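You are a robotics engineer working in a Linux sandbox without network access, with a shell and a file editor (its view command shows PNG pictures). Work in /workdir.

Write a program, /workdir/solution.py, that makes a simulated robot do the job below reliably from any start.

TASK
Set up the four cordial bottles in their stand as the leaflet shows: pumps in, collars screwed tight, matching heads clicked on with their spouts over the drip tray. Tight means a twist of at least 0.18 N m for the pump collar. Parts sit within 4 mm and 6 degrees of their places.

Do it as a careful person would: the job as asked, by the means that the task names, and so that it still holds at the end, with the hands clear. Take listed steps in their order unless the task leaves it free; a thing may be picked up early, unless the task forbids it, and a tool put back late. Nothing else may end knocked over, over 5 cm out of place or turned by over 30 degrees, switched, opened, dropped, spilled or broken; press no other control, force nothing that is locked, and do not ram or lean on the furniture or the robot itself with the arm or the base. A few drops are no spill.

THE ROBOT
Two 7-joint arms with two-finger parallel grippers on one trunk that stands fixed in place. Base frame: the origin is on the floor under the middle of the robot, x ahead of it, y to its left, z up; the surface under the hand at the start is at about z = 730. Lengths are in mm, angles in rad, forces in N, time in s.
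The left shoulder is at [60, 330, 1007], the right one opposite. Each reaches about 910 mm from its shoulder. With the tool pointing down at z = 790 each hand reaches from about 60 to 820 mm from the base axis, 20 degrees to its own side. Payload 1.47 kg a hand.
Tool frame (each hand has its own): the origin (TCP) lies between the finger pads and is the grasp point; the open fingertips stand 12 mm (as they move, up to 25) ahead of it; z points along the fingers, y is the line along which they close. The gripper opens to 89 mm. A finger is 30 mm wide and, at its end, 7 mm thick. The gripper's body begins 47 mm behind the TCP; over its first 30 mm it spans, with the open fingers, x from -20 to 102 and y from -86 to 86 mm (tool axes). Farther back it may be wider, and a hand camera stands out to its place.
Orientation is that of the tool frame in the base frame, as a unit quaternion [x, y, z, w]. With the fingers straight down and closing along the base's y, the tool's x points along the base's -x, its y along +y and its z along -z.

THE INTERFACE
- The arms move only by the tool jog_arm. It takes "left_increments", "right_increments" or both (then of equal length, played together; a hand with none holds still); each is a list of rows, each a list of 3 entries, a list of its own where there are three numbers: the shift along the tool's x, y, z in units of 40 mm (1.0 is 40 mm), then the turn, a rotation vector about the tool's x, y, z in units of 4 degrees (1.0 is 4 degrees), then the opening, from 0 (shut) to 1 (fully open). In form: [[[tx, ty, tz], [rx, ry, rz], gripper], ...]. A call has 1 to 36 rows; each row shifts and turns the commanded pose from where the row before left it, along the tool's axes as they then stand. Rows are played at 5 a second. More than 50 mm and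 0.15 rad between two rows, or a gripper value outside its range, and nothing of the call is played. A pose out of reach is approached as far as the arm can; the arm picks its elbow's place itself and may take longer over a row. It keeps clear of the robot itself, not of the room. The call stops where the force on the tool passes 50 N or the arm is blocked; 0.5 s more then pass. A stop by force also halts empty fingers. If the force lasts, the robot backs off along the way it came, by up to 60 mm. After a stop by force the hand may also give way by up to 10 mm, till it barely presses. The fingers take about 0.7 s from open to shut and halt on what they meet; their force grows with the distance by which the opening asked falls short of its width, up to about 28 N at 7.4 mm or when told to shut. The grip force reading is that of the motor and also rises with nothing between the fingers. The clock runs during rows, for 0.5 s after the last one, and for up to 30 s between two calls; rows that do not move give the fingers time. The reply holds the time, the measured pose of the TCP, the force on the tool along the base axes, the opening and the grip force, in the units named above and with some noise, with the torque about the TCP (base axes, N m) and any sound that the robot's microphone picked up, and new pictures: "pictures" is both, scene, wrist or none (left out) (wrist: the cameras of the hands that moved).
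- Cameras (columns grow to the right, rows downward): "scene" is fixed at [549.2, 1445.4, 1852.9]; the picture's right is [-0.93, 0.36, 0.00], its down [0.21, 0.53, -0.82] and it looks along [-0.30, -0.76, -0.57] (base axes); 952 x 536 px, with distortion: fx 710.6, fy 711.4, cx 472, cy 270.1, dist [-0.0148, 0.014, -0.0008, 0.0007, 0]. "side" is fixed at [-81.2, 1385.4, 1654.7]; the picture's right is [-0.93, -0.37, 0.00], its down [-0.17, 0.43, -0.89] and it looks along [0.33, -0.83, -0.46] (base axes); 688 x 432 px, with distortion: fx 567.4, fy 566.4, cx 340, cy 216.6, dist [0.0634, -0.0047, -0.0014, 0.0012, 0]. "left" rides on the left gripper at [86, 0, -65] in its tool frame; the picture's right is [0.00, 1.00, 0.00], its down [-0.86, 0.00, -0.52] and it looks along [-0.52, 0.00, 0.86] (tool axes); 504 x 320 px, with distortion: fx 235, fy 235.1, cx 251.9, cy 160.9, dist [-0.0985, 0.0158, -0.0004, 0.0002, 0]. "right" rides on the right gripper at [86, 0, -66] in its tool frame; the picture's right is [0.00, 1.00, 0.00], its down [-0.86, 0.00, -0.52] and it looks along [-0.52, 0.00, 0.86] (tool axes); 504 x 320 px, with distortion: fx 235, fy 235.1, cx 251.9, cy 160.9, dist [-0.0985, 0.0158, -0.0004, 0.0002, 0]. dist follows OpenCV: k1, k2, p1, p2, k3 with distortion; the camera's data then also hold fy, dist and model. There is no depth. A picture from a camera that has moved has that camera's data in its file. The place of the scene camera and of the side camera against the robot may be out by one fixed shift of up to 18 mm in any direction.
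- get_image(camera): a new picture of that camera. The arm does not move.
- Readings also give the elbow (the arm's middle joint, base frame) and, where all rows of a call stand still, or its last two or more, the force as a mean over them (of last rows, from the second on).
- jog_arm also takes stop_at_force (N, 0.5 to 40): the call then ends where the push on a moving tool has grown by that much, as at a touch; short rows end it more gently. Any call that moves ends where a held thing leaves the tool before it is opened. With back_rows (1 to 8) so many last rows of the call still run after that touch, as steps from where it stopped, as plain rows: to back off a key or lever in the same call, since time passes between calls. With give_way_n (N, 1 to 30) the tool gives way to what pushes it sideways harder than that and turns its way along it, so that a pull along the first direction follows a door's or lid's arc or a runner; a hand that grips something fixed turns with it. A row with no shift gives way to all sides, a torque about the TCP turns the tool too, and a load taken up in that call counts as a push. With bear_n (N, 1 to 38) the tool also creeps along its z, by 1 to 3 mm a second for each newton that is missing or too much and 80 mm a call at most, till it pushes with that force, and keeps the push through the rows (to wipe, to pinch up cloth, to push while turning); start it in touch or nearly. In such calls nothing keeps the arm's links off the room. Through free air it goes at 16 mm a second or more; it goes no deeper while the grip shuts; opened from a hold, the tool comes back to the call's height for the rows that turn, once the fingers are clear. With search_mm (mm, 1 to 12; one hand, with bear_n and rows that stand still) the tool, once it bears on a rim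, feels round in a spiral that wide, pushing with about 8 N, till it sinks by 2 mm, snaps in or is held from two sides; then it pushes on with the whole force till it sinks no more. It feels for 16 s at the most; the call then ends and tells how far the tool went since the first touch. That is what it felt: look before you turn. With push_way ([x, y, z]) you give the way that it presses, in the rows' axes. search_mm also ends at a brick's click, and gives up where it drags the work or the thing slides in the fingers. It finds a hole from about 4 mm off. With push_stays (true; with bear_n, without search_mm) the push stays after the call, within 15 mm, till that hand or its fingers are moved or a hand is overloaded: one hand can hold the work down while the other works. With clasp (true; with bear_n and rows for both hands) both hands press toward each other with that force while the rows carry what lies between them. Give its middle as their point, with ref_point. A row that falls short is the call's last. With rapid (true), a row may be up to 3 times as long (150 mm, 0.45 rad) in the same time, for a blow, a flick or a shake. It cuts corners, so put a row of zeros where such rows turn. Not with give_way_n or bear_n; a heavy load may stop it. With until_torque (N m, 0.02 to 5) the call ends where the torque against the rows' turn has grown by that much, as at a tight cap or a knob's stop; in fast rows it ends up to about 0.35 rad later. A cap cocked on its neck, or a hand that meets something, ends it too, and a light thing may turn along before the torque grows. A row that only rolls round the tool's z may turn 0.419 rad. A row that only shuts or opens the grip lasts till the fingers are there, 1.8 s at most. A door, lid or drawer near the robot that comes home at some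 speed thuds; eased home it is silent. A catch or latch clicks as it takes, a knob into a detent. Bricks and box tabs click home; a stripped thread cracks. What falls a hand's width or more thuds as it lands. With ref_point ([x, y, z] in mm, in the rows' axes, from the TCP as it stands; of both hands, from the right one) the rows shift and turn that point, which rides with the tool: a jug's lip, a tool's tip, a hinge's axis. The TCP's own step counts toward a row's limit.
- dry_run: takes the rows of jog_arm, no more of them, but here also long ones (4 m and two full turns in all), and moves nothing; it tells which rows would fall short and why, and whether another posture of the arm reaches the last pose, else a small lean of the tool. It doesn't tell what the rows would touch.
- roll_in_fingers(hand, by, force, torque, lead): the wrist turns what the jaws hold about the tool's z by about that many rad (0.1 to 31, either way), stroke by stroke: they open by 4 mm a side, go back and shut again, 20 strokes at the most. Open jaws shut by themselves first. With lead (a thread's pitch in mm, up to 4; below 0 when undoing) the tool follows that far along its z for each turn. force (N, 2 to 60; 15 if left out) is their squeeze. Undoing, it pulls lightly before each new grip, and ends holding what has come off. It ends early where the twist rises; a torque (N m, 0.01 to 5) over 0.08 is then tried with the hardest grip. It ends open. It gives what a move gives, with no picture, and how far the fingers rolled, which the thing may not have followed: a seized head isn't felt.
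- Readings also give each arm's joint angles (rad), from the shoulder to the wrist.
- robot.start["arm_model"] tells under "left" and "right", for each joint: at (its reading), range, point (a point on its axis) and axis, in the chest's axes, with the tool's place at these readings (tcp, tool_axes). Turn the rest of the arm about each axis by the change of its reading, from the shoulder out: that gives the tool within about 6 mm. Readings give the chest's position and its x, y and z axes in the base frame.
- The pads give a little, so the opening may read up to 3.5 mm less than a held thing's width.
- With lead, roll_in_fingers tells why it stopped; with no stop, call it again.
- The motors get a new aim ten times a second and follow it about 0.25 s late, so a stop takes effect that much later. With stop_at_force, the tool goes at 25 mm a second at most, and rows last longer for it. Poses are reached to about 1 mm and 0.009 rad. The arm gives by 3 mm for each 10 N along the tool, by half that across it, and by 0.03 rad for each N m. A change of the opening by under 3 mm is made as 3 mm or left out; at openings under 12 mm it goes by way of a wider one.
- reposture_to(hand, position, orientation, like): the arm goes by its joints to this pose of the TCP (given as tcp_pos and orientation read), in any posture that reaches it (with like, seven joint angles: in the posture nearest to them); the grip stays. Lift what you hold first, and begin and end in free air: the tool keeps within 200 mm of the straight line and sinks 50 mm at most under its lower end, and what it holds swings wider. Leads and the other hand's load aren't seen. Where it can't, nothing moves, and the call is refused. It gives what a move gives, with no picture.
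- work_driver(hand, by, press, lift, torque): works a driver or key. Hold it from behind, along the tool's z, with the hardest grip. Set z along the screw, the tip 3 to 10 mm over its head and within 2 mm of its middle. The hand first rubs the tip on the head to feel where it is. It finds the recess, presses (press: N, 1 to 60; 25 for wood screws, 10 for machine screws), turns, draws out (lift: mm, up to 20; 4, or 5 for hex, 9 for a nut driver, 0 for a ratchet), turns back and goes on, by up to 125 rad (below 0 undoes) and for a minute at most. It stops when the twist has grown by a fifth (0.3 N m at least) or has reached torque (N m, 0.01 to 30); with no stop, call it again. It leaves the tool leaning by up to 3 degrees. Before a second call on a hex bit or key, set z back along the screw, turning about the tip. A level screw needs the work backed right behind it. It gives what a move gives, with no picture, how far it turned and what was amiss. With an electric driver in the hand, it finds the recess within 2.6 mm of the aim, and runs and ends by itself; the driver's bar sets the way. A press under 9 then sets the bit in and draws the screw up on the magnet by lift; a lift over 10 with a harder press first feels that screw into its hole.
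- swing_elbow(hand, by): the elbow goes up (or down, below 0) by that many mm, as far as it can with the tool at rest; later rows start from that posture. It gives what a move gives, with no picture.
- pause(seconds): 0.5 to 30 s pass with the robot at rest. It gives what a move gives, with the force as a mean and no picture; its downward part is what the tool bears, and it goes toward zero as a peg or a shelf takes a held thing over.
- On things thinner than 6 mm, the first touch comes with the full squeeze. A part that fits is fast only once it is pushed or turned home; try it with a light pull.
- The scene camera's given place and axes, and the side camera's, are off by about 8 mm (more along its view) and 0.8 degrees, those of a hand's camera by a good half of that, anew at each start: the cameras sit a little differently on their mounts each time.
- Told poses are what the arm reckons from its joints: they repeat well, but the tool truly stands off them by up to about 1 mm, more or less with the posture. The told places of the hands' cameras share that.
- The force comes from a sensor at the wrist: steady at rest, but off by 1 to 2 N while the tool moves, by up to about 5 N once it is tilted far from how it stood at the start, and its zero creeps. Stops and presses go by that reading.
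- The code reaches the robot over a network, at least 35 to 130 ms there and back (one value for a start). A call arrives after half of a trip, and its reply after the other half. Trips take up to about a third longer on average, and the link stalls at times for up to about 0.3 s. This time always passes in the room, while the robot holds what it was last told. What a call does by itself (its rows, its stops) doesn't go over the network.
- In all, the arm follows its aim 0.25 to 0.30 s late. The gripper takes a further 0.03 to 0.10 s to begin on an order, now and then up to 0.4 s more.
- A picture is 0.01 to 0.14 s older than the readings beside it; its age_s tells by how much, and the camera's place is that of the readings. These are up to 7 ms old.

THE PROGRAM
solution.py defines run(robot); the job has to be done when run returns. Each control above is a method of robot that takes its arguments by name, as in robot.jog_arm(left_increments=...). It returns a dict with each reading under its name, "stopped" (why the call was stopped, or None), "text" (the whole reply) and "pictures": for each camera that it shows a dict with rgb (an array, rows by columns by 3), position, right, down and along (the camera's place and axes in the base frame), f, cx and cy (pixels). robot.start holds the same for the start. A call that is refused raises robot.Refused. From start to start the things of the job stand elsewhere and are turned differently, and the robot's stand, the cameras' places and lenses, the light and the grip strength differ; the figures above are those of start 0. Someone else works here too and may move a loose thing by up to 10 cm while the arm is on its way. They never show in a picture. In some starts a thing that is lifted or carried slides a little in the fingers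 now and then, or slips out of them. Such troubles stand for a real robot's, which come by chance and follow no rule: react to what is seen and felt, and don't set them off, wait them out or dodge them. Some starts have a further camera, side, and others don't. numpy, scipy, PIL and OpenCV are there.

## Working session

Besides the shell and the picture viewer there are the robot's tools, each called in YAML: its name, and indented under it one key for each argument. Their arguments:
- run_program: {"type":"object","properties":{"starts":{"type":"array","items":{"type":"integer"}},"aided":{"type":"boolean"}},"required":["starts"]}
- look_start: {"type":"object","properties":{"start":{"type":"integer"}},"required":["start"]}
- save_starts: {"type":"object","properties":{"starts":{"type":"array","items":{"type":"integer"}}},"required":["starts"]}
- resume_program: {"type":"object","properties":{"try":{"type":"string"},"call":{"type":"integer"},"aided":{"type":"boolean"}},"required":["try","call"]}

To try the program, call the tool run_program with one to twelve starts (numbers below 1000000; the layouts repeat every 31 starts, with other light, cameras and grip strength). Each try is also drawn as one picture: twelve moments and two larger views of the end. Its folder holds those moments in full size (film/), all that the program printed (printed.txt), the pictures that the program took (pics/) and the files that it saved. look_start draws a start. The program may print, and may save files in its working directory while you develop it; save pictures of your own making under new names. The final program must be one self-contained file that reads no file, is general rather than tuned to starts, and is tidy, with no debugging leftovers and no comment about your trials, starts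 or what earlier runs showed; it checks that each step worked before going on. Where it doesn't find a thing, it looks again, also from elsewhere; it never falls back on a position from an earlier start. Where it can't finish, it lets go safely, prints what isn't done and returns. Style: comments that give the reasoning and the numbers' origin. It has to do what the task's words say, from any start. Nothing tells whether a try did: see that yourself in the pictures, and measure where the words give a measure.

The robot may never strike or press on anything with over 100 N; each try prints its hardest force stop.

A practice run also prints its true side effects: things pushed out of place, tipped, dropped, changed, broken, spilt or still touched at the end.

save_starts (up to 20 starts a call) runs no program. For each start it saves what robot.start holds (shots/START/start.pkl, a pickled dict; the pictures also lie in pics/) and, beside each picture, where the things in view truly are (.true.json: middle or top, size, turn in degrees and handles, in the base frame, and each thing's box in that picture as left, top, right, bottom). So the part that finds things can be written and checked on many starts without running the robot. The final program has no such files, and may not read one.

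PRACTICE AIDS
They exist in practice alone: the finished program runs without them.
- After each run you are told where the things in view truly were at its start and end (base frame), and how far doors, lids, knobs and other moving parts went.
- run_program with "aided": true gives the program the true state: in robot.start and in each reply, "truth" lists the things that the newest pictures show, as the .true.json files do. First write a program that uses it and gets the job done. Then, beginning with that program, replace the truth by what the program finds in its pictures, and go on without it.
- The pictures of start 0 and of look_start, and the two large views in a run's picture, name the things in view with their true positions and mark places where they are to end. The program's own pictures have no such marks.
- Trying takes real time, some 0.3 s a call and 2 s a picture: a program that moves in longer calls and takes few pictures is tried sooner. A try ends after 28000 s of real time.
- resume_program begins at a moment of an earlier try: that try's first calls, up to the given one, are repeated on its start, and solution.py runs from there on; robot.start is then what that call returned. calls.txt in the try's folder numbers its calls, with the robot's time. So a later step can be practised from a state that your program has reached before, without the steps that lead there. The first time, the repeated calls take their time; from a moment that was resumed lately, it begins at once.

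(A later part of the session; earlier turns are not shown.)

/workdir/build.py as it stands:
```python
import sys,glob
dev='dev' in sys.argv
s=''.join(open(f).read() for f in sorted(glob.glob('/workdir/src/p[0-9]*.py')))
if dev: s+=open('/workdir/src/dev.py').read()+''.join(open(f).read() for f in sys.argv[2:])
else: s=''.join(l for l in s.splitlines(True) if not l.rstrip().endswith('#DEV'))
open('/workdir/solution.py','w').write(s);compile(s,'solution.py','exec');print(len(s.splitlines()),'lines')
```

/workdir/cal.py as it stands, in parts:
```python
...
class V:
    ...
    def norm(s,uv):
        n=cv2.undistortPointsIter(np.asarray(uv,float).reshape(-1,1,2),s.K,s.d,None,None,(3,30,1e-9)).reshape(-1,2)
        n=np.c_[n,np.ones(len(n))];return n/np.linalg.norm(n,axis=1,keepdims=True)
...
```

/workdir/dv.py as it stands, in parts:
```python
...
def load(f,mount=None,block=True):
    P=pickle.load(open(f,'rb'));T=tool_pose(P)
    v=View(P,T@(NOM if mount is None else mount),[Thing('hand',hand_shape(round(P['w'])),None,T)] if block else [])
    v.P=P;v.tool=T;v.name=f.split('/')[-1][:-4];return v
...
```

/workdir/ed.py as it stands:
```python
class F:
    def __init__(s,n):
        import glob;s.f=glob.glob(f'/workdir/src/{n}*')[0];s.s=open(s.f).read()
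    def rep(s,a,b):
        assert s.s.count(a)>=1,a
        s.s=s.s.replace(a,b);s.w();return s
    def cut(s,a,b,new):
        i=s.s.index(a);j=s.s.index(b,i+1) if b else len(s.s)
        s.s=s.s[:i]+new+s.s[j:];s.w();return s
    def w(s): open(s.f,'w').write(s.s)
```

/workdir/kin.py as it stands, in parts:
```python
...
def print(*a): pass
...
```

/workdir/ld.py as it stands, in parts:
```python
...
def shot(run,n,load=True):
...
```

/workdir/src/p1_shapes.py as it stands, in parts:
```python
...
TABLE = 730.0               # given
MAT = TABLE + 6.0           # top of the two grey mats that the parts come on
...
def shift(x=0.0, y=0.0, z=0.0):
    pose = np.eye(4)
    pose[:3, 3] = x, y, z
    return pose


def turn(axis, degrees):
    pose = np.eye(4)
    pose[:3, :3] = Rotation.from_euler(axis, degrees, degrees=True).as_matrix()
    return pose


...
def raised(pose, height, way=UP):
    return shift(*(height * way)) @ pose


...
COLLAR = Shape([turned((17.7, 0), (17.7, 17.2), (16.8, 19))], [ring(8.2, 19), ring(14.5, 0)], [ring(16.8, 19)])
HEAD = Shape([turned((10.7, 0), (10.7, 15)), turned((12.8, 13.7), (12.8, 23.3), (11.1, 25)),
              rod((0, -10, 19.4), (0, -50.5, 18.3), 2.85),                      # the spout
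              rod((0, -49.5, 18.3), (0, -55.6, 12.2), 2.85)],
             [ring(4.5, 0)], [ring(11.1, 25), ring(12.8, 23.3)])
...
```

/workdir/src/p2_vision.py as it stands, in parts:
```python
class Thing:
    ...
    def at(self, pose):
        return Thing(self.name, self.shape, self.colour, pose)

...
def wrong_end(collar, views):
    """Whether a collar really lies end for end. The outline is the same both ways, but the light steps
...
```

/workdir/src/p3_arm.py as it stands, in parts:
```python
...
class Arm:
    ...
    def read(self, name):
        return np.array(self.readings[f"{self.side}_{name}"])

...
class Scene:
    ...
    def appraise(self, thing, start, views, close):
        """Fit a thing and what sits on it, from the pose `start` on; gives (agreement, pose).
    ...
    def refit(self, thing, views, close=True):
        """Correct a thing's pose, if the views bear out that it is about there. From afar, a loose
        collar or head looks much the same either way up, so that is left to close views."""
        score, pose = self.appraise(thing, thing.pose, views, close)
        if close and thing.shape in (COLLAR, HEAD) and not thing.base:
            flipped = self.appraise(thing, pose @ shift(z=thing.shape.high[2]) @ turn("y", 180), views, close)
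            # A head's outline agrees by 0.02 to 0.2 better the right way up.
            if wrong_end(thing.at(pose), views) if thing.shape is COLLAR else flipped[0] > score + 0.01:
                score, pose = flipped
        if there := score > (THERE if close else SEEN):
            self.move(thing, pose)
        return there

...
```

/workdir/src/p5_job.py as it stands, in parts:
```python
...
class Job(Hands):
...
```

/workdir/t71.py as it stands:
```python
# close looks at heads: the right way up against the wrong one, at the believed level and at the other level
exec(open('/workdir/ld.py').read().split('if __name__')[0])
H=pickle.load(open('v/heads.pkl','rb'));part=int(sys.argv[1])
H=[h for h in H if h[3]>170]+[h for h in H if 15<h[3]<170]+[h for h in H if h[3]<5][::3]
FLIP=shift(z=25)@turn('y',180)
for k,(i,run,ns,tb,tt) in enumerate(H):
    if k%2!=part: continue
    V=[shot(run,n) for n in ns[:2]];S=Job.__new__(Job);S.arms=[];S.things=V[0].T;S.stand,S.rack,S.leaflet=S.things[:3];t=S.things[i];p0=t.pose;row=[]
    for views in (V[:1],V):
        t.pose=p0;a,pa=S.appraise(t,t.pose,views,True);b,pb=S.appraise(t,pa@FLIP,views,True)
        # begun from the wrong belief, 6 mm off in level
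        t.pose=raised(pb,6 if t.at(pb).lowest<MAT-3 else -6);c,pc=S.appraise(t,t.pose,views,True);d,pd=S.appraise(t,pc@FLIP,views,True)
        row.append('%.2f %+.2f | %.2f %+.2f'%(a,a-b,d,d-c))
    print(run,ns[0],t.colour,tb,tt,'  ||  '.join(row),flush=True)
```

```bash
cd /workdir; (time python3 t71.py 0 > o1.txt 2>&1) 2>&1 | grep real & (python3 t71.py 1 > o2.txt 2>&1); wait; cat o1.txt o2.txt
```

```text
real	1m40.536s
021_start160 758 red 180 180 0.56 +0.05 | 0.50 +0.06  ||  0.56 +0.05 | 0.50 +0.10
023_start200 558 teal 180 180 0.55 +0.08 | 0.54 +0.11  ||  0.55 +0.08 | 0.55 +0.13
023_start208 529 green 180 180 0.57 +0.07 | 0.57 +0.18  ||  0.55 +0.09 | 0.55 +0.09
024_start220 472 green 180 180 0.59 +0.12 | 0.48 +0.10  ||  0.61 +0.17 | 0.61 +0.30
028_start251 520 green 180 180 0.59 +0.14 | 0.50 +0.13  ||  0.62 +0.19 | 0.62 +0.27
041_start35 909 teal 180 180 0.49 +0.08 | 0.49 +0.07  ||  0.47 +0.08 | 0.47 +0.19
041_start36 618 red 180 180 0.50 +0.07 | 0.43 +0.08  ||  0.53 +0.12 | 0.53 +0.22
041_start57 378 teal 180 180 0.51 +0.03 | 0.43 +0.06  ||  0.48 +0.02 | 0.42 +0.09
023_start193 406 green 27 29 0.49 +0.17 | 0.51 +0.24  ||  0.49 +0.16 | 0.53 +0.29
024_start224 362 teal 26 0 0.35 +0.13 | 0.29 -0.12  ||  0.48 +0.18 | 0.48 +0.18
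025_start203 612 red 80 80 0.61 +0.31 | 0.51 +0.29  ||  0.64 +0.32 | 0.38 +0.08
029_start35 611 green 19 18 0.61 +0.17 | 0.62 +0.14  ||  0.64 +0.18 | 0.61 +0.09
030_start55 798 red 82 73 0.40 +0.25 | 0.39 +0.26  ||  0.45 +0.27 | 0.31 +0.15
041_start35 438 red 149 81 0.26 +0.05 | 0.25 +0.05  ||  0.27 +0.05 | 0.29 +0.07
041_start35 577 red 82 81 0.53 +0.24 | 0.53 +0.30  ||  0.53 +0.22 | 0.53 +0.26
041_start50 348 red 93 89 0.35 +0.21 | 0.30 +0.10  ||  0.33 +0.17 | 0.33 +0.16
041_start50 422 red 90 89 0.44 +0.06 | 0.41 +0.05  ||  0.48 +0.09 | 0.46 +0.10
041_start55 919 red 82 None 0.09 -0.02 | 0.09 -0.04  ||  0.08 +0.01 | 0.07 -0.04
020_start125 356 yellow 0 None 0.44 +0.08 | 0.33 +0.03  ||  0.46 +0.11 | 0.32 +0.02
020_start126 401 green 0 0 0.58 +0.20 | 0.58 +0.22  ||  0.57 +0.21 | 0.57 +0.24
020_start129 483 yellow 0 None 0.53 +0.09 | 0.53 +0.18  ||  0.57 +0.13 | 0.57 +0.24
020_start135 354 teal 0 0 0.51 +0.13 | 0.51 +0.20  ||  0.54 +0.15 | 0.38 +0.06
020_start136 477 red 0 0 0.58 +0.12 | 0.58 +0.19  ||  0.59 +0.14 | 0.59 +0.22
020_start143 358 teal 0 0 0.42 +0.12 | 0.35 +0.05  ||  0.44 +0.13 | 0.40 +0.07
020_start144 448 red 0 0 0.61 +0.15 | 0.61 +0.23  ||  0.63 +0.17 | 0.63 +0.29
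020_start148 403 teal 0 0 0.48 +0.10 | 0.38 +0.07  ||  0.51 +0.13 | 0.37 +0.06
020_start149 444 red 0 0 0.60 +0.16 | 0.60 +0.24  ||  0.61 +0.17 | 0.61 +0.25
021_start157 590 green 0 0 0.57 +0.19 | 0.44 +0.10  ||  0.59 +0.23 | 0.59 +0.25
021_start163 437 yellow 0 None 0.49 +0.14 | 0.33 +0.03  ||  0.55 +0.18 | 0.55 +0.26
021_start167 446 red 0 0 0.59 +0.13 | 0.59 +0.20  ||  0.56 +0.13 | 0.56 +0.18
021_start170 566 teal 0 0 0.42 +0.10 | 0.34 +0.05  ||  0.46 +0.15 | 0.34 +0.05
021_start175 613 yellow 0 None 0.58 +0.20 | 0.58 +0.24  ||  0.62 +0.25 | 0.62 +0.29
021_start178 646 red 0 0 0.54 +0.16 | 0.54 +0.20  ||  0.56 +0.19 | 0.56 +0.24
023_start189 591 yellow 0 None 0.51 +0.15 | 0.51 +0.18  ||  0.55 +0.20 | 0.56 +0.25
023_start193 486 yellow 0 None 0.56 +0.14 | 0.56 +0.19  ||  0.60 +0.23 | 0.60 +0.30
023_start196 486 teal 0 0 0.45 +0.10 | 0.35 +0.08  ||  0.45 +0.09 | 0.33 +0.04
023_start200 480 teal 0 0 0.50 +0.16 | 0.51 +0.21  ||  0.55 +0.18 | 0.55 +0.27
023_start208 375 teal 0 0 0.51 +0.14 | 0.51 +0.21  ||  0.54 +0.16 | 0.54 +0.24
023_start215 372 red 0 0 0.52 +0.19 | 0.42 +0.05  ||  0.55 +0.23 | 0.55 +0.21
024_start218 407 red 0 0 0.58 +0.21 | 0.58 +0.21  ||  0.54 +0.21 | 0.54 +0.21
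024_start219 450 red 0 0 0.42 +0.15 | 0.36 +0.07  ||  0.44 +0.17 | 0.44 +0.20
024_start221 360 teal 0 0 0.41 +0.12 | 0.34 +0.05  ||  0.45 +0.18 | 0.45 +0.20
024_start226 376 teal 0 0 0.46 +0.10 | 0.35 +0.07  ||  0.51 +0.11 | 0.51 +0.21
024_start227 479 teal 0 0 0.46 +0.08 | 0.35 +0.04  ||  0.46 +0.07 | 0.35 +0.04
024_start231 481 green 0 0 0.53 +0.11 | 0.53 +0.20  ||  0.56 +0.15 | 0.56 +0.23
024_start239 555 teal 0 0 0.55 +0.14 | 0.55 +0.22  ||  0.55 +0.15 | 0.55 +0.25
024_start246 591 red 0 0 0.62 +0.15 | 0.62 +0.14  ||  0.64 +0.21 | 0.64 +0.21
025_start178 437 red 0 0 0.57 +0.17 | 0.57 +0.22  ||  0.55 +0.17 | 0.55 +0.21
025_start200 501 teal 0 0 0.51 +0.16 | 0.51 +0.23  ||  0.56 +0.20 | 0.57 +0.28
025_start207 588 green 0 0 0.55 +0.12 | 0.48 +0.12  ||  0.57 +0.14 | 0.57 +0.22
025_start234 685 red 0 0 0.59 +0.13 | 0.46 +0.07  ||  0.63 +0.18 | 0.63 +0.18
028_start178 416 teal 0 0 0.46 +0.12 | 0.38 +0.05  ||  0.48 +0.15 | 0.48 +0.19
028_start200 469 red 0 0 0.59 +0.24 | 0.47 +0.14  ||  0.59 +0.32 | 0.59 +0.36
028_start203 593 yellow 0 None 0.55 +0.12 | 0.45 +0.05  ||  0.60 +0.20 | 0.60 +0.23
028_start234 554 green 0 0 0.58 +0.16 | 0.60 +0.09  ||  0.61 +0.21 | 0.61 +0.28
028_start238 631 yellow 0 None 0.57 +0.11 | 0.43 +0.04  ||  0.59 +0.14 | 0.59 +0.23
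028_start255 491 red 0 0 0.58 +0.20 | 0.58 +0.22  ||  0.59 +0.24 | 0.59 +0.28
029_start32 847 teal 0 0 0.52 +0.15 | 0.52 +0.24  ||  0.55 +0.20 | 0.55 +0.27
029_start35 792 green 0 0 0.51 +0.11 | 0.41 +0.09  ||  0.53 +0.12 | 0.39 +0.05
029_start36 800 yellow 0 None 0.48 +0.10 | 0.33 +0.03  ||  0.47 +0.12 | 0.32 +0.03
029_start43 751 red 0 0 0.62 +0.21 | 0.62 +0.24  ||  0.62 +0.23 | 0.62 +0.31
030_start33 704 green 0 0 0.54 +0.17 | 0.54 +0.19  ||  0.55 +0.19 | 0.55 +0.24
030_start54 768 green 0 0 0.45 +0.11 | 0.34 +0.03  ||  0.48 +0.12 | 0.35 +0.03
030_start61 295 yellow 0 None 0.33 +0.04 | 0.45 +0.14  ||  0.35 +0.08 | 0.41 +0.13
041_start32 761 red 0 None 0.53 +0.17 | 0.53 +0.23  ||  0.55 +0.22 | 0.55 +0.30
041_start35 700 red 0 0 0.61 +0.36 | 0.62 +0.44  ||  0.52 +0.31 | 0.52 +0.25
041_start36 424 red 0 0 0.50 +0.34 | 0.50 +0.29  ||  0.50 +0.37 | 0.50 +0.36
041_start46 352 teal 0 0 0.57 +0.30 | 0.57 +0.41  ||  0.57 +0.30 | 0.57 +0.41
041_start50 677 green 0 0 0.40 +0.10 | 0.38 +0.07  ||  0.40 +0.12 | 0.36 +0.05
041_start57 329 teal 0 0 0.53 +0.14 | 0.53 +0.20  ||  0.55 +0.20 | 0.55 +0.26
043_start291 406 teal 0 0 0.51 +0.16 | 0.51 +0.21  ||  0.52 +0.18 | 0.52 +0.25
023_start189 479 green 180 180 0.52 +0.13 | 0.52 +0.22  ||  0.54 +0.18 | 0.54 +0.26
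023_start208 420 green 180 180 0.52 +0.03 | 0.43 +0.06  ||  0.26 +0.01 | 0.22 +0.04
023_start212 462 red 180 180 0.42 +0.04 | 0.38 +0.04  ||  0.43 +0.04 | 0.36 +0.04
024_start239 688 green 180 180 0.47 +0.04 | 0.47 +0.14  ||  0.49 +0.07 | 0.49 +0.21
029_start35 744 green 180 180 0.53 +0.03 | 0.41 -0.02  ||  0.56 +0.11 | 0.43 +0.05
041_start36 312 red 180 180 0.50 +0.05 | 0.44 +0.09  ||  0.51 +0.08 | 0.51 +0.20
041_start50 810 teal 180 180 0.43 +0.06 | 0.43 +0.06  ||  0.42 +0.08 | 0.42 +0.08
023_start190 401 green 21 18 0.64 +0.19 | 0.62 +0.04  ||  0.67 +0.18 | 0.66 +0.15
024_start221 398 green 19 18 0.60 +0.21 | 0.60 +0.16  ||  0.65 +0.21 | 0.59 +0.08
024_start224 407 green 27 29 0.45 +0.13 | 0.48 +0.23  ||  0.45 +0.14 | 0.46 +0.22
028_start255 588 green 26 29 0.50 +0.17 | 0.54 +0.24  ||  0.51 +0.16 | 0.56 +0.27
030_start54 812 yellow 82 None 0.46 +0.23 | 0.37 +0.16  ||  0.43 +0.21 | 0.32 +0.11
040_start274 66 teal 153 150 0.54 +0.33 | 0.43 +0.26  ||  0.50 +0.31 | 0.38 +0.24
041_start35 479 red 136 81 0.31 +0.10 | 0.39 +0.17  ||  0.45 +0.26 | 0.42 +0.23
041_start46 1357 red 81 81 0.50 +0.14 | 0.59 +0.26  ||  0.52 +0.19 | 0.51 +0.27
041_start50 385 red 91 89 0.33 +0.18 | 0.29 +0.08  ||  0.32 +0.16 | 0.30 +0.11
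041_start55 839 red 82 None 0.09 -0.01 | 0.10 -0.02  ||  0.09 -0.01 | 0.10 -0.02
041_start57 805 teal 28 26 0.48 +0.21 | 0.47 +0.25  ||  0.49 +0.21 | 0.48 +0.28
020_start125 486 teal 0 0 0.48 +0.14 | 0.41 +0.10  ||  0.50 +0.15 | 0.39 +0.07
020_start129 355 teal 0 0 0.52 +0.14 | 0.40 +0.08  ||  0.55 +0.16 | 0.55 +0.23
020_start132 432 red 0 0 0.56 +0.11 | 0.44 +0.08  ||  0.58 +0.12 | 0.59 +0.20
020_start135 528 red 0 0 0.64 +0.19 | 0.52 +0.11  ||  0.65 +0.22 | 0.65 +0.27
020_start139 439 green 0 0 0.47 +0.17 | 0.36 +0.10  ||  0.50 +0.19 | 0.50 +0.22
020_start143 480 yellow 0 None 0.56 +0.15 | 0.56 +0.24  ||  0.59 +0.18 | 0.59 +0.29
020_start147 354 teal 0 0 0.53 +0.14 | 0.44 +0.09  ||  0.53 +0.15 | 0.41 +0.09
020_start148 524 yellow 0 None 0.60 +0.20 | 0.61 +0.24  ||  0.65 +0.26 | 0.65 +0.29
021_start157 471 red 0 0 0.44 +0.22 | 0.44 +0.16  ||  0.45 +0.20 | 0.45 +0.23
021_start160 668 green 0 0 0.57 +0.22 | 0.57 +0.22  ||  0.58 +0.26 | 0.58 +0.14
021_start163 546 yellow 0 None 0.49 +0.12 | 0.33 +0.02  ||  0.51 +0.15 | 0.51 +0.24
021_start167 569 green 0 0 0.49 +0.06 | 0.44 +0.08  ||  0.50 +0.10 | 0.39 +0.01
021_start170 679 teal 0 0 0.42 +0.09 | 0.33 +0.02  ||  0.43 +0.09 | 0.31 +0.02
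021_start178 528 green 0 0 0.43 +0.12 | 0.33 +0.08  ||  0.48 +0.15 | 0.34 +0.03
023_start189 411 teal 0 0 0.60 +0.24 | 0.60 +0.32  ||  0.61 +0.25 | 0.61 +0.26
023_start190 493 yellow 0 None 0.51 +0.12 | 0.34 +0.03  ||  0.54 +0.16 | 0.54 +0.25
023_start195 468 red 0 0 0.59 +0.10 | 0.59 +0.18  ||  0.62 +0.14 | 0.62 +0.19
023_start196 610 yellow 0 None 0.42 +0.09 | 0.46 +0.09  ||  0.48 +0.12 | 0.44 +0.08
023_start204 410 green 0 0 0.52 +0.21 | 0.42 +0.10  ||  0.52 +0.22 | 0.52 +0.29
023_start212 385 teal 0 0 0.43 +0.09 | 0.32 +0.03  ||  0.45 +0.09 | 0.33 +0.05
023_start215 601 red 0 0 0.63 +0.15 | 0.63 +0.22  ||  0.66 +0.19 | 0.66 +0.26
024_start218 519 green 0 0 0.46 +0.12 | 0.46 +0.21  ||  0.47 +0.13 | 0.47 +0.23
024_start220 426 teal 0 0 0.45 +0.11 | 0.45 +0.15  ||  0.51 +0.16 | 0.51 +0.22
024_start224 450 red 0 0 0.56 +0.15 | 0.56 +0.20  ||  0.28 +0.07 | 0.21 +0.02
024_start226 517 yellow 0 None 0.57 +0.12 | 0.57 +0.18  ||  0.29 +0.05 | 0.23 +0.03
024_start227 627 yellow 0 None 0.49 +0.11 | 0.50 +0.11  ||  0.54 +0.14 | 0.54 +0.20
024_start238 566 red 0 0 0.57 +0.16 | 0.57 +0.21  ||  0.58 +0.17 | 0.58 +0.23
024_start246 376 red 0 0 0.51 +0.19 | 0.51 +0.18  ||  0.52 +0.22 | 0.52 +0.23
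025_start166 445 red 0 0 0.57 +0.19 | 0.46 +0.09  ||  0.59 +0.23 | 0.59 +0.25
025_start200 387 yellow 0 None 0.43 +0.15 | 0.43 +0.18  ||  0.43 +0.17 | 0.42 +0.22
025_start203 530 red 0 0 0.56 +0.13 | 0.45 +0.09  ||  0.61 +0.18 | 0.61 +0.26
025_start234 584 teal 0 0 0.46 +0.12 | 0.35 +0.09  ||  0.47 +0.12 | 0.47 +0.20
028_start135 565 yellow 0 None 0.51 +0.13 | 0.51 +0.19  ||  0.55 +0.18 | 0.55 +0.26
028_start178 531 yellow 0 None 0.53 +0.14 | 0.53 +0.21  ||  0.53 +0.14 | 0.54 +0.23
028_start203 468 teal 0 0 0.44 +0.09 | 0.44 +0.14  ||  0.45 +0.07 | 0.45 +0.15
028_start207 570 red 0 0 0.51 +0.12 | 0.42 +0.10  ||  0.53 +0.16 | 0.53 +0.23
028_start238 486 teal 0 0 0.54 +0.10 | 0.44 +0.05  ||  0.58 +0.10 | 0.58 +0.17
028_start251 586 red 0 0 0.62 +0.14 | 0.62 +0.23  ||  0.64 +0.18 | 0.64 +0.25
029_start32 386 red 0 0 0.56 +0.14 | 0.56 +0.12  ||  0.57 +0.15 | 0.57 +0.17
029_start35 565 teal 0 0 0.50 +0.12 | 0.41 +0.09  ||  0.52 +0.15 | 0.52 +0.17
029_start36 644 red 0 0 0.51 +0.16 | 0.51 +0.19  ||  0.52 +0.18 | 0.52 +0.22
029_start43 617 teal 0 0 0.48 +0.17 | 0.48 +0.20  ||  0.50 +0.20 | 0.50 +0.28
030_start33 580 red 0 0 0.55 +0.18 | 0.55 +0.21  ||  0.52 +0.20 | 0.52 +0.24
030_start54 633 red 0 0 0.52 +0.18 | 0.52 +0.21  ||  0.54 +0.19 | 0.54 +0.18
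030_start55 643 red 0 0 0.45 +0.16 | 0.42 +0.13  ||  0.44 +0.15 | 0.36 +0.08
041_start32 524 teal 0 0 0.54 +0.28 | 0.54 +0.35  ||  0.52 +0.28 | 0.52 +0.36
041_start35 251 red 0 0 0.56 +0.21 | 0.56 +0.25  ||  0.55 +0.23 | 0.54 +0.31
041_start35 960 teal 0 0 0.38 +0.11 | 0.37 +0.11  ||  0.37 +0.15 | 0.37 +0.14
041_start46 184 teal 0 0 0.56 +0.20 | 0.56 +0.23  ||  0.56 +0.20 | 0.56 +0.23
041_start46 1301 red 0 0 0.56 +0.21 | 0.43 +0.09  ||  0.59 +0.24 | 0.59 +0.27
041_start55 711 red 0 0 0.43 +0.14 | 0.39 +0.12  ||  0.45 +0.16 | 0.37 +0.10
043_start288 474 green 0 0 0.43 +0.13 | 0.33 +0.10  ||  0.41 +0.19 | 0.28 +0.11
043_start291 534 yellow 0 None 0.51 +0.14 | 0.51 +0.16  ||  0.52 +0.15 | 0.48 +0.10
```

```bash
cd /workdir; cp -r src src_bak_060; cat > /tmp/e.py <<'EOF'
from ed import F
F('p3').rep('''        if close and thing.shape in (COLLAR, HEAD) and not thing.base:
            flipped = self.appraise(thing, pose @ shift(z=thing.shape.high[2]) @ turn("y", 180), views, close)
            # A head's outline agrees by 0.02 to 0.2 better the right way up.
            if wrong_end(thing.at(pose), views) if thing.shape is COLLAR else flipped[0] > score + 0.01:
                score, pose = flipped
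''','''        flipped, lowest = pose @ shift(z=thing.shape.high[2]) @ turn("y", 180), thing.at(pose).lowest
        if close and not thing.base and thing.shape is COLLAR and wrong_end(thing.at(pose), views):
            score, pose = self.appraise(thing, flipped, views, close)
        if close and not thing.base and thing.shape is HEAD:
            # Its outline agrees by 0.02 to 0.2 better the right way up, and by about 0.1 on the right level.
            step = (TABLE + MAT - 2 * lowest) * (lowest < MAT + 4)      # from the table to a mat, or back
            for doubt, start in ((0.01, flipped), (0.04, raised(pose, step)), (0.05, raised(flipped, step))):
                merit, guess = self.appraise(thing, start, views, close)
                if merit - doubt > score:
                    score, pose = merit - doubt, guess
''')
EOF
PYTHONPATH=. python3 /tmp/e.py
cat > t75.py <<'EOF'
# close looks at heads, begun from the logged belief, from the wrong end, the wrong level, and both
exec(open('/workdir/ld.py').read().split('if __name__')[0])
H=pickle.load(open('v/heads.pkl','rb'));part=int(sys.argv[1])
H=[h for h in H if h[3]>170]+[h for h in H if 15<h[3]<170]+[h for h in H if h[3]<5][::4]
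FLIP=shift(z=25)@turn('y',180)
for k,(i,run,ns,tb,tt) in enumerate(H):
    if k%2!=part: continue
    V=[shot(run,n) for n in ns[:2]];S=Job.__new__(Job);S.arms=[];S.things=V[0].T;S.stand,S.rack,S.leaflet=S.things[:3];t=S.things[i];p0=t.pose;row=[]
    for views in (V[:1],V):
        t.pose=p0;a,pa=S.appraise(t,t.pose,views,True);ref=t.at(pa);st=6 if ref.lowest<MAT-3 else -6
        for start in (p0,pa@FLIP,raised(pa,st),raised(pa@FLIP,st)):
            t.pose=start;ok=S.refit(t,views)
            d=np.degrees(np.arccos(np.clip(t.pose[:3,2]@pa[:3,2],-1,1)))
            row.append('.' if ok and d<8 and norm(t.middle-ref.middle)<2 else '[%d %.0fd z%+.0f %.0fmm]'%(ok,d,t.lowest-ref.lowest,norm(t.middle-ref.middle)))
        row.append('|')
    if ''.join(row)!='....|....|': print(run,ns[0],t.colour,tb,tt,'lowest %.0f'%ref.lowest,' '.join(row),flush=True)
print('done',len(H))
EOF
(time python3 t75.py 0 > o1.txt 2>&1) 2>&1 | grep real & (python3 t75.py 1 > o2.txt 2>&1); wait; cat o1.txt o2.txt
```

```text
real	4m47.363s
024_start224 362 teal 26 0 lowest 730 . . [1 156d z-0 7mm] [1 151d z-0 6mm] | . . . . |
029_start35 611 green 19 18 lowest 730 . . [1 0d z+6 6mm] [1 0d z+6 6mm] | . . [1 0d z+6 7mm] [1 0d z+6 7mm] |
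030_start55 798 red 82 73 lowest 736 . . [1 1d z-6 8mm] [1 16d z-2 1mm] | . . . . |
041_start35 438 red 149 81 lowest 730 . . [1 0d z+6 6mm] [1 0d z+6 6mm] | . [1 3d z+0 2mm] [1 16d z-0 6mm] [1 16d z-0 6mm] |
041_start35 577 red 82 81 lowest 736 . . . [1 0d z+3 5mm] | . . . [1 1d z+3 5mm] |
041_start50 348 red 93 89 lowest 730 . . . . | . . [1 1d z+6 8mm] [1 1d z+6 8mm] |
041_start50 422 red 90 89 lowest 730 . . [1 3d z-0 2mm] . | . . [1 3d z-0 3mm] [1 3d z-0 3mm] |
041_start55 919 red 82 None lowest 736 [0 0d z+0 1mm] [0 180d z-2 0mm] [0 0d z-6 6mm] [0 180d z-8 6mm] | [0 1d z+0 0mm] [0 180d z-2 0mm] [0 0d z-6 6mm] [0 180d z-8 6mm] |
028_start234 554 green 0 0 lowest 736 . . . [1 8d z+5 3mm] | . . . . |
029_start43 573 yellow 0 None lowest 730 . . [1 0d z+6 7mm] [1 0d z+6 7mm] | . . [1 0d z+6 7mm] [1 0d z+6 7mm] |
done 115
024_start221 398 green 19 18 lowest 730 . . [1 0d z+6 7mm] [1 176d z+10 9mm] | . . . . |
030_start54 812 yellow 82 None lowest 736 . . . [1 3d z+3 6mm] | . . . . |
041_start35 479 red 136 81 lowest 736 [1 38d z+11 6mm] [1 42d z+10 1mm] [1 38d z+11 6mm] [1 54d z+6 8mm] | . . [1 19d z+0 12mm] [1 19d z+0 12mm] |
041_start46 1357 red 81 81 lowest 730 [1 0d z+6 7mm] [1 0d z+6 8mm] [1 0d z+6 7mm] [1 0d z+6 7mm] | . . . . |
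041_start50 385 red 91 89 lowest 730 . . [1 1d z+6 8mm] [1 1d z+6 8mm] | . . [1 2d z+6 8mm] [1 2d z+6 8mm] |
041_start55 839 red 82 None lowest 736 [0 0d z-0 1mm] [0 180d z-2 0mm] [0 0d z-6 6mm] [0 180d z-8 6mm] | [0 0d z-0 1mm] [0 180d z-2 0mm] [0 0d z-6 6mm] [0 180d z-8 6mm] |
021_start167 530 yellow 0 None lowest 730 . . [1 0d z+6 7mm] [1 0d z+6 7mm] | . . [1 0d z+6 7mm] [1 0d z+6 7mm] |
028_start135 609 green 0 0 lowest 730 . . [1 0d z+6 6mm] [1 0d z+6 6mm] | . . . . |
041_start50 677 green 0 0 lowest 730 . . [1 0d z+6 7mm] [1 0d z+6 7mm] | . . . . |
done 115
```

```bash
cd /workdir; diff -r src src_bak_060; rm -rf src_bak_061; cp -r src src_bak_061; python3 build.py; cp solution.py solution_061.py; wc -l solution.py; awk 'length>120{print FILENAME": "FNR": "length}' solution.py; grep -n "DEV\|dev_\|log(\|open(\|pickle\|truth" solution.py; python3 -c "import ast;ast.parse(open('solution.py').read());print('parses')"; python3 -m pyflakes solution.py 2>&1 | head
```

```text
diff -r src/p3_arm.py src_bak_060/p3_arm.py
536,545c536,540
<         flipped, lowest = pose @ shift(z=thing.shape.high[2]) @ turn("y", 180), thing.at(pose).lowest
<         if close and not thing.base and thing.shape is COLLAR and wrong_end(thing.at(pose), views):
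<             score, pose = self.appraise(thing, flipped, views, close)
<         if close and not thing.base and thing.shape is HEAD:
<             # Its outline agrees by 0.02 to 0.2 better the right way up, and by about 0.1 on the right level.
<             step = (TABLE + MAT - 2 * lowest) * (lowest < MAT + 4)      # from the table to a mat, or back
<             for doubt, start in ((0.01, flipped), (0.04, raised(pose, step)), (0.05, raised(flipped, step))):
<                 merit, guess = self.appraise(thing, start, views, close)
<                 if merit - doubt > score:
<                     score, pose = merit - doubt, guess
---
>         if close and thing.shape in (COLLAR, HEAD) and not thing.base:
>             flipped = self.appraise(thing, pose @ shift(z=thing.shape.high[2]) @ turn("y", 180), views, close)
>             # A head's outline agrees by 0.02 to 0.2 better the right way up.
>             if wrong_end(thing.at(pose), views) if thing.shape is COLLAR else flipped[0] > score + 0.01:
>                 score, pose = flipped
2136 lines
2136 solution.py
347:        return 1.6 * ramp(np.log(value), -0.3, -3.0) * ramp(value * saturation, 0.2, 0.07)
349:        return ramp(np.log(rgb.min(2)), -1.3, -0.1) * ramp(saturation, 0.5, 0.2)
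533:            light = np.log(sample(view.rgb, pixels).clip(0).sum(2) + 0.05)
parses
python3.13: No module named pyflakes
```

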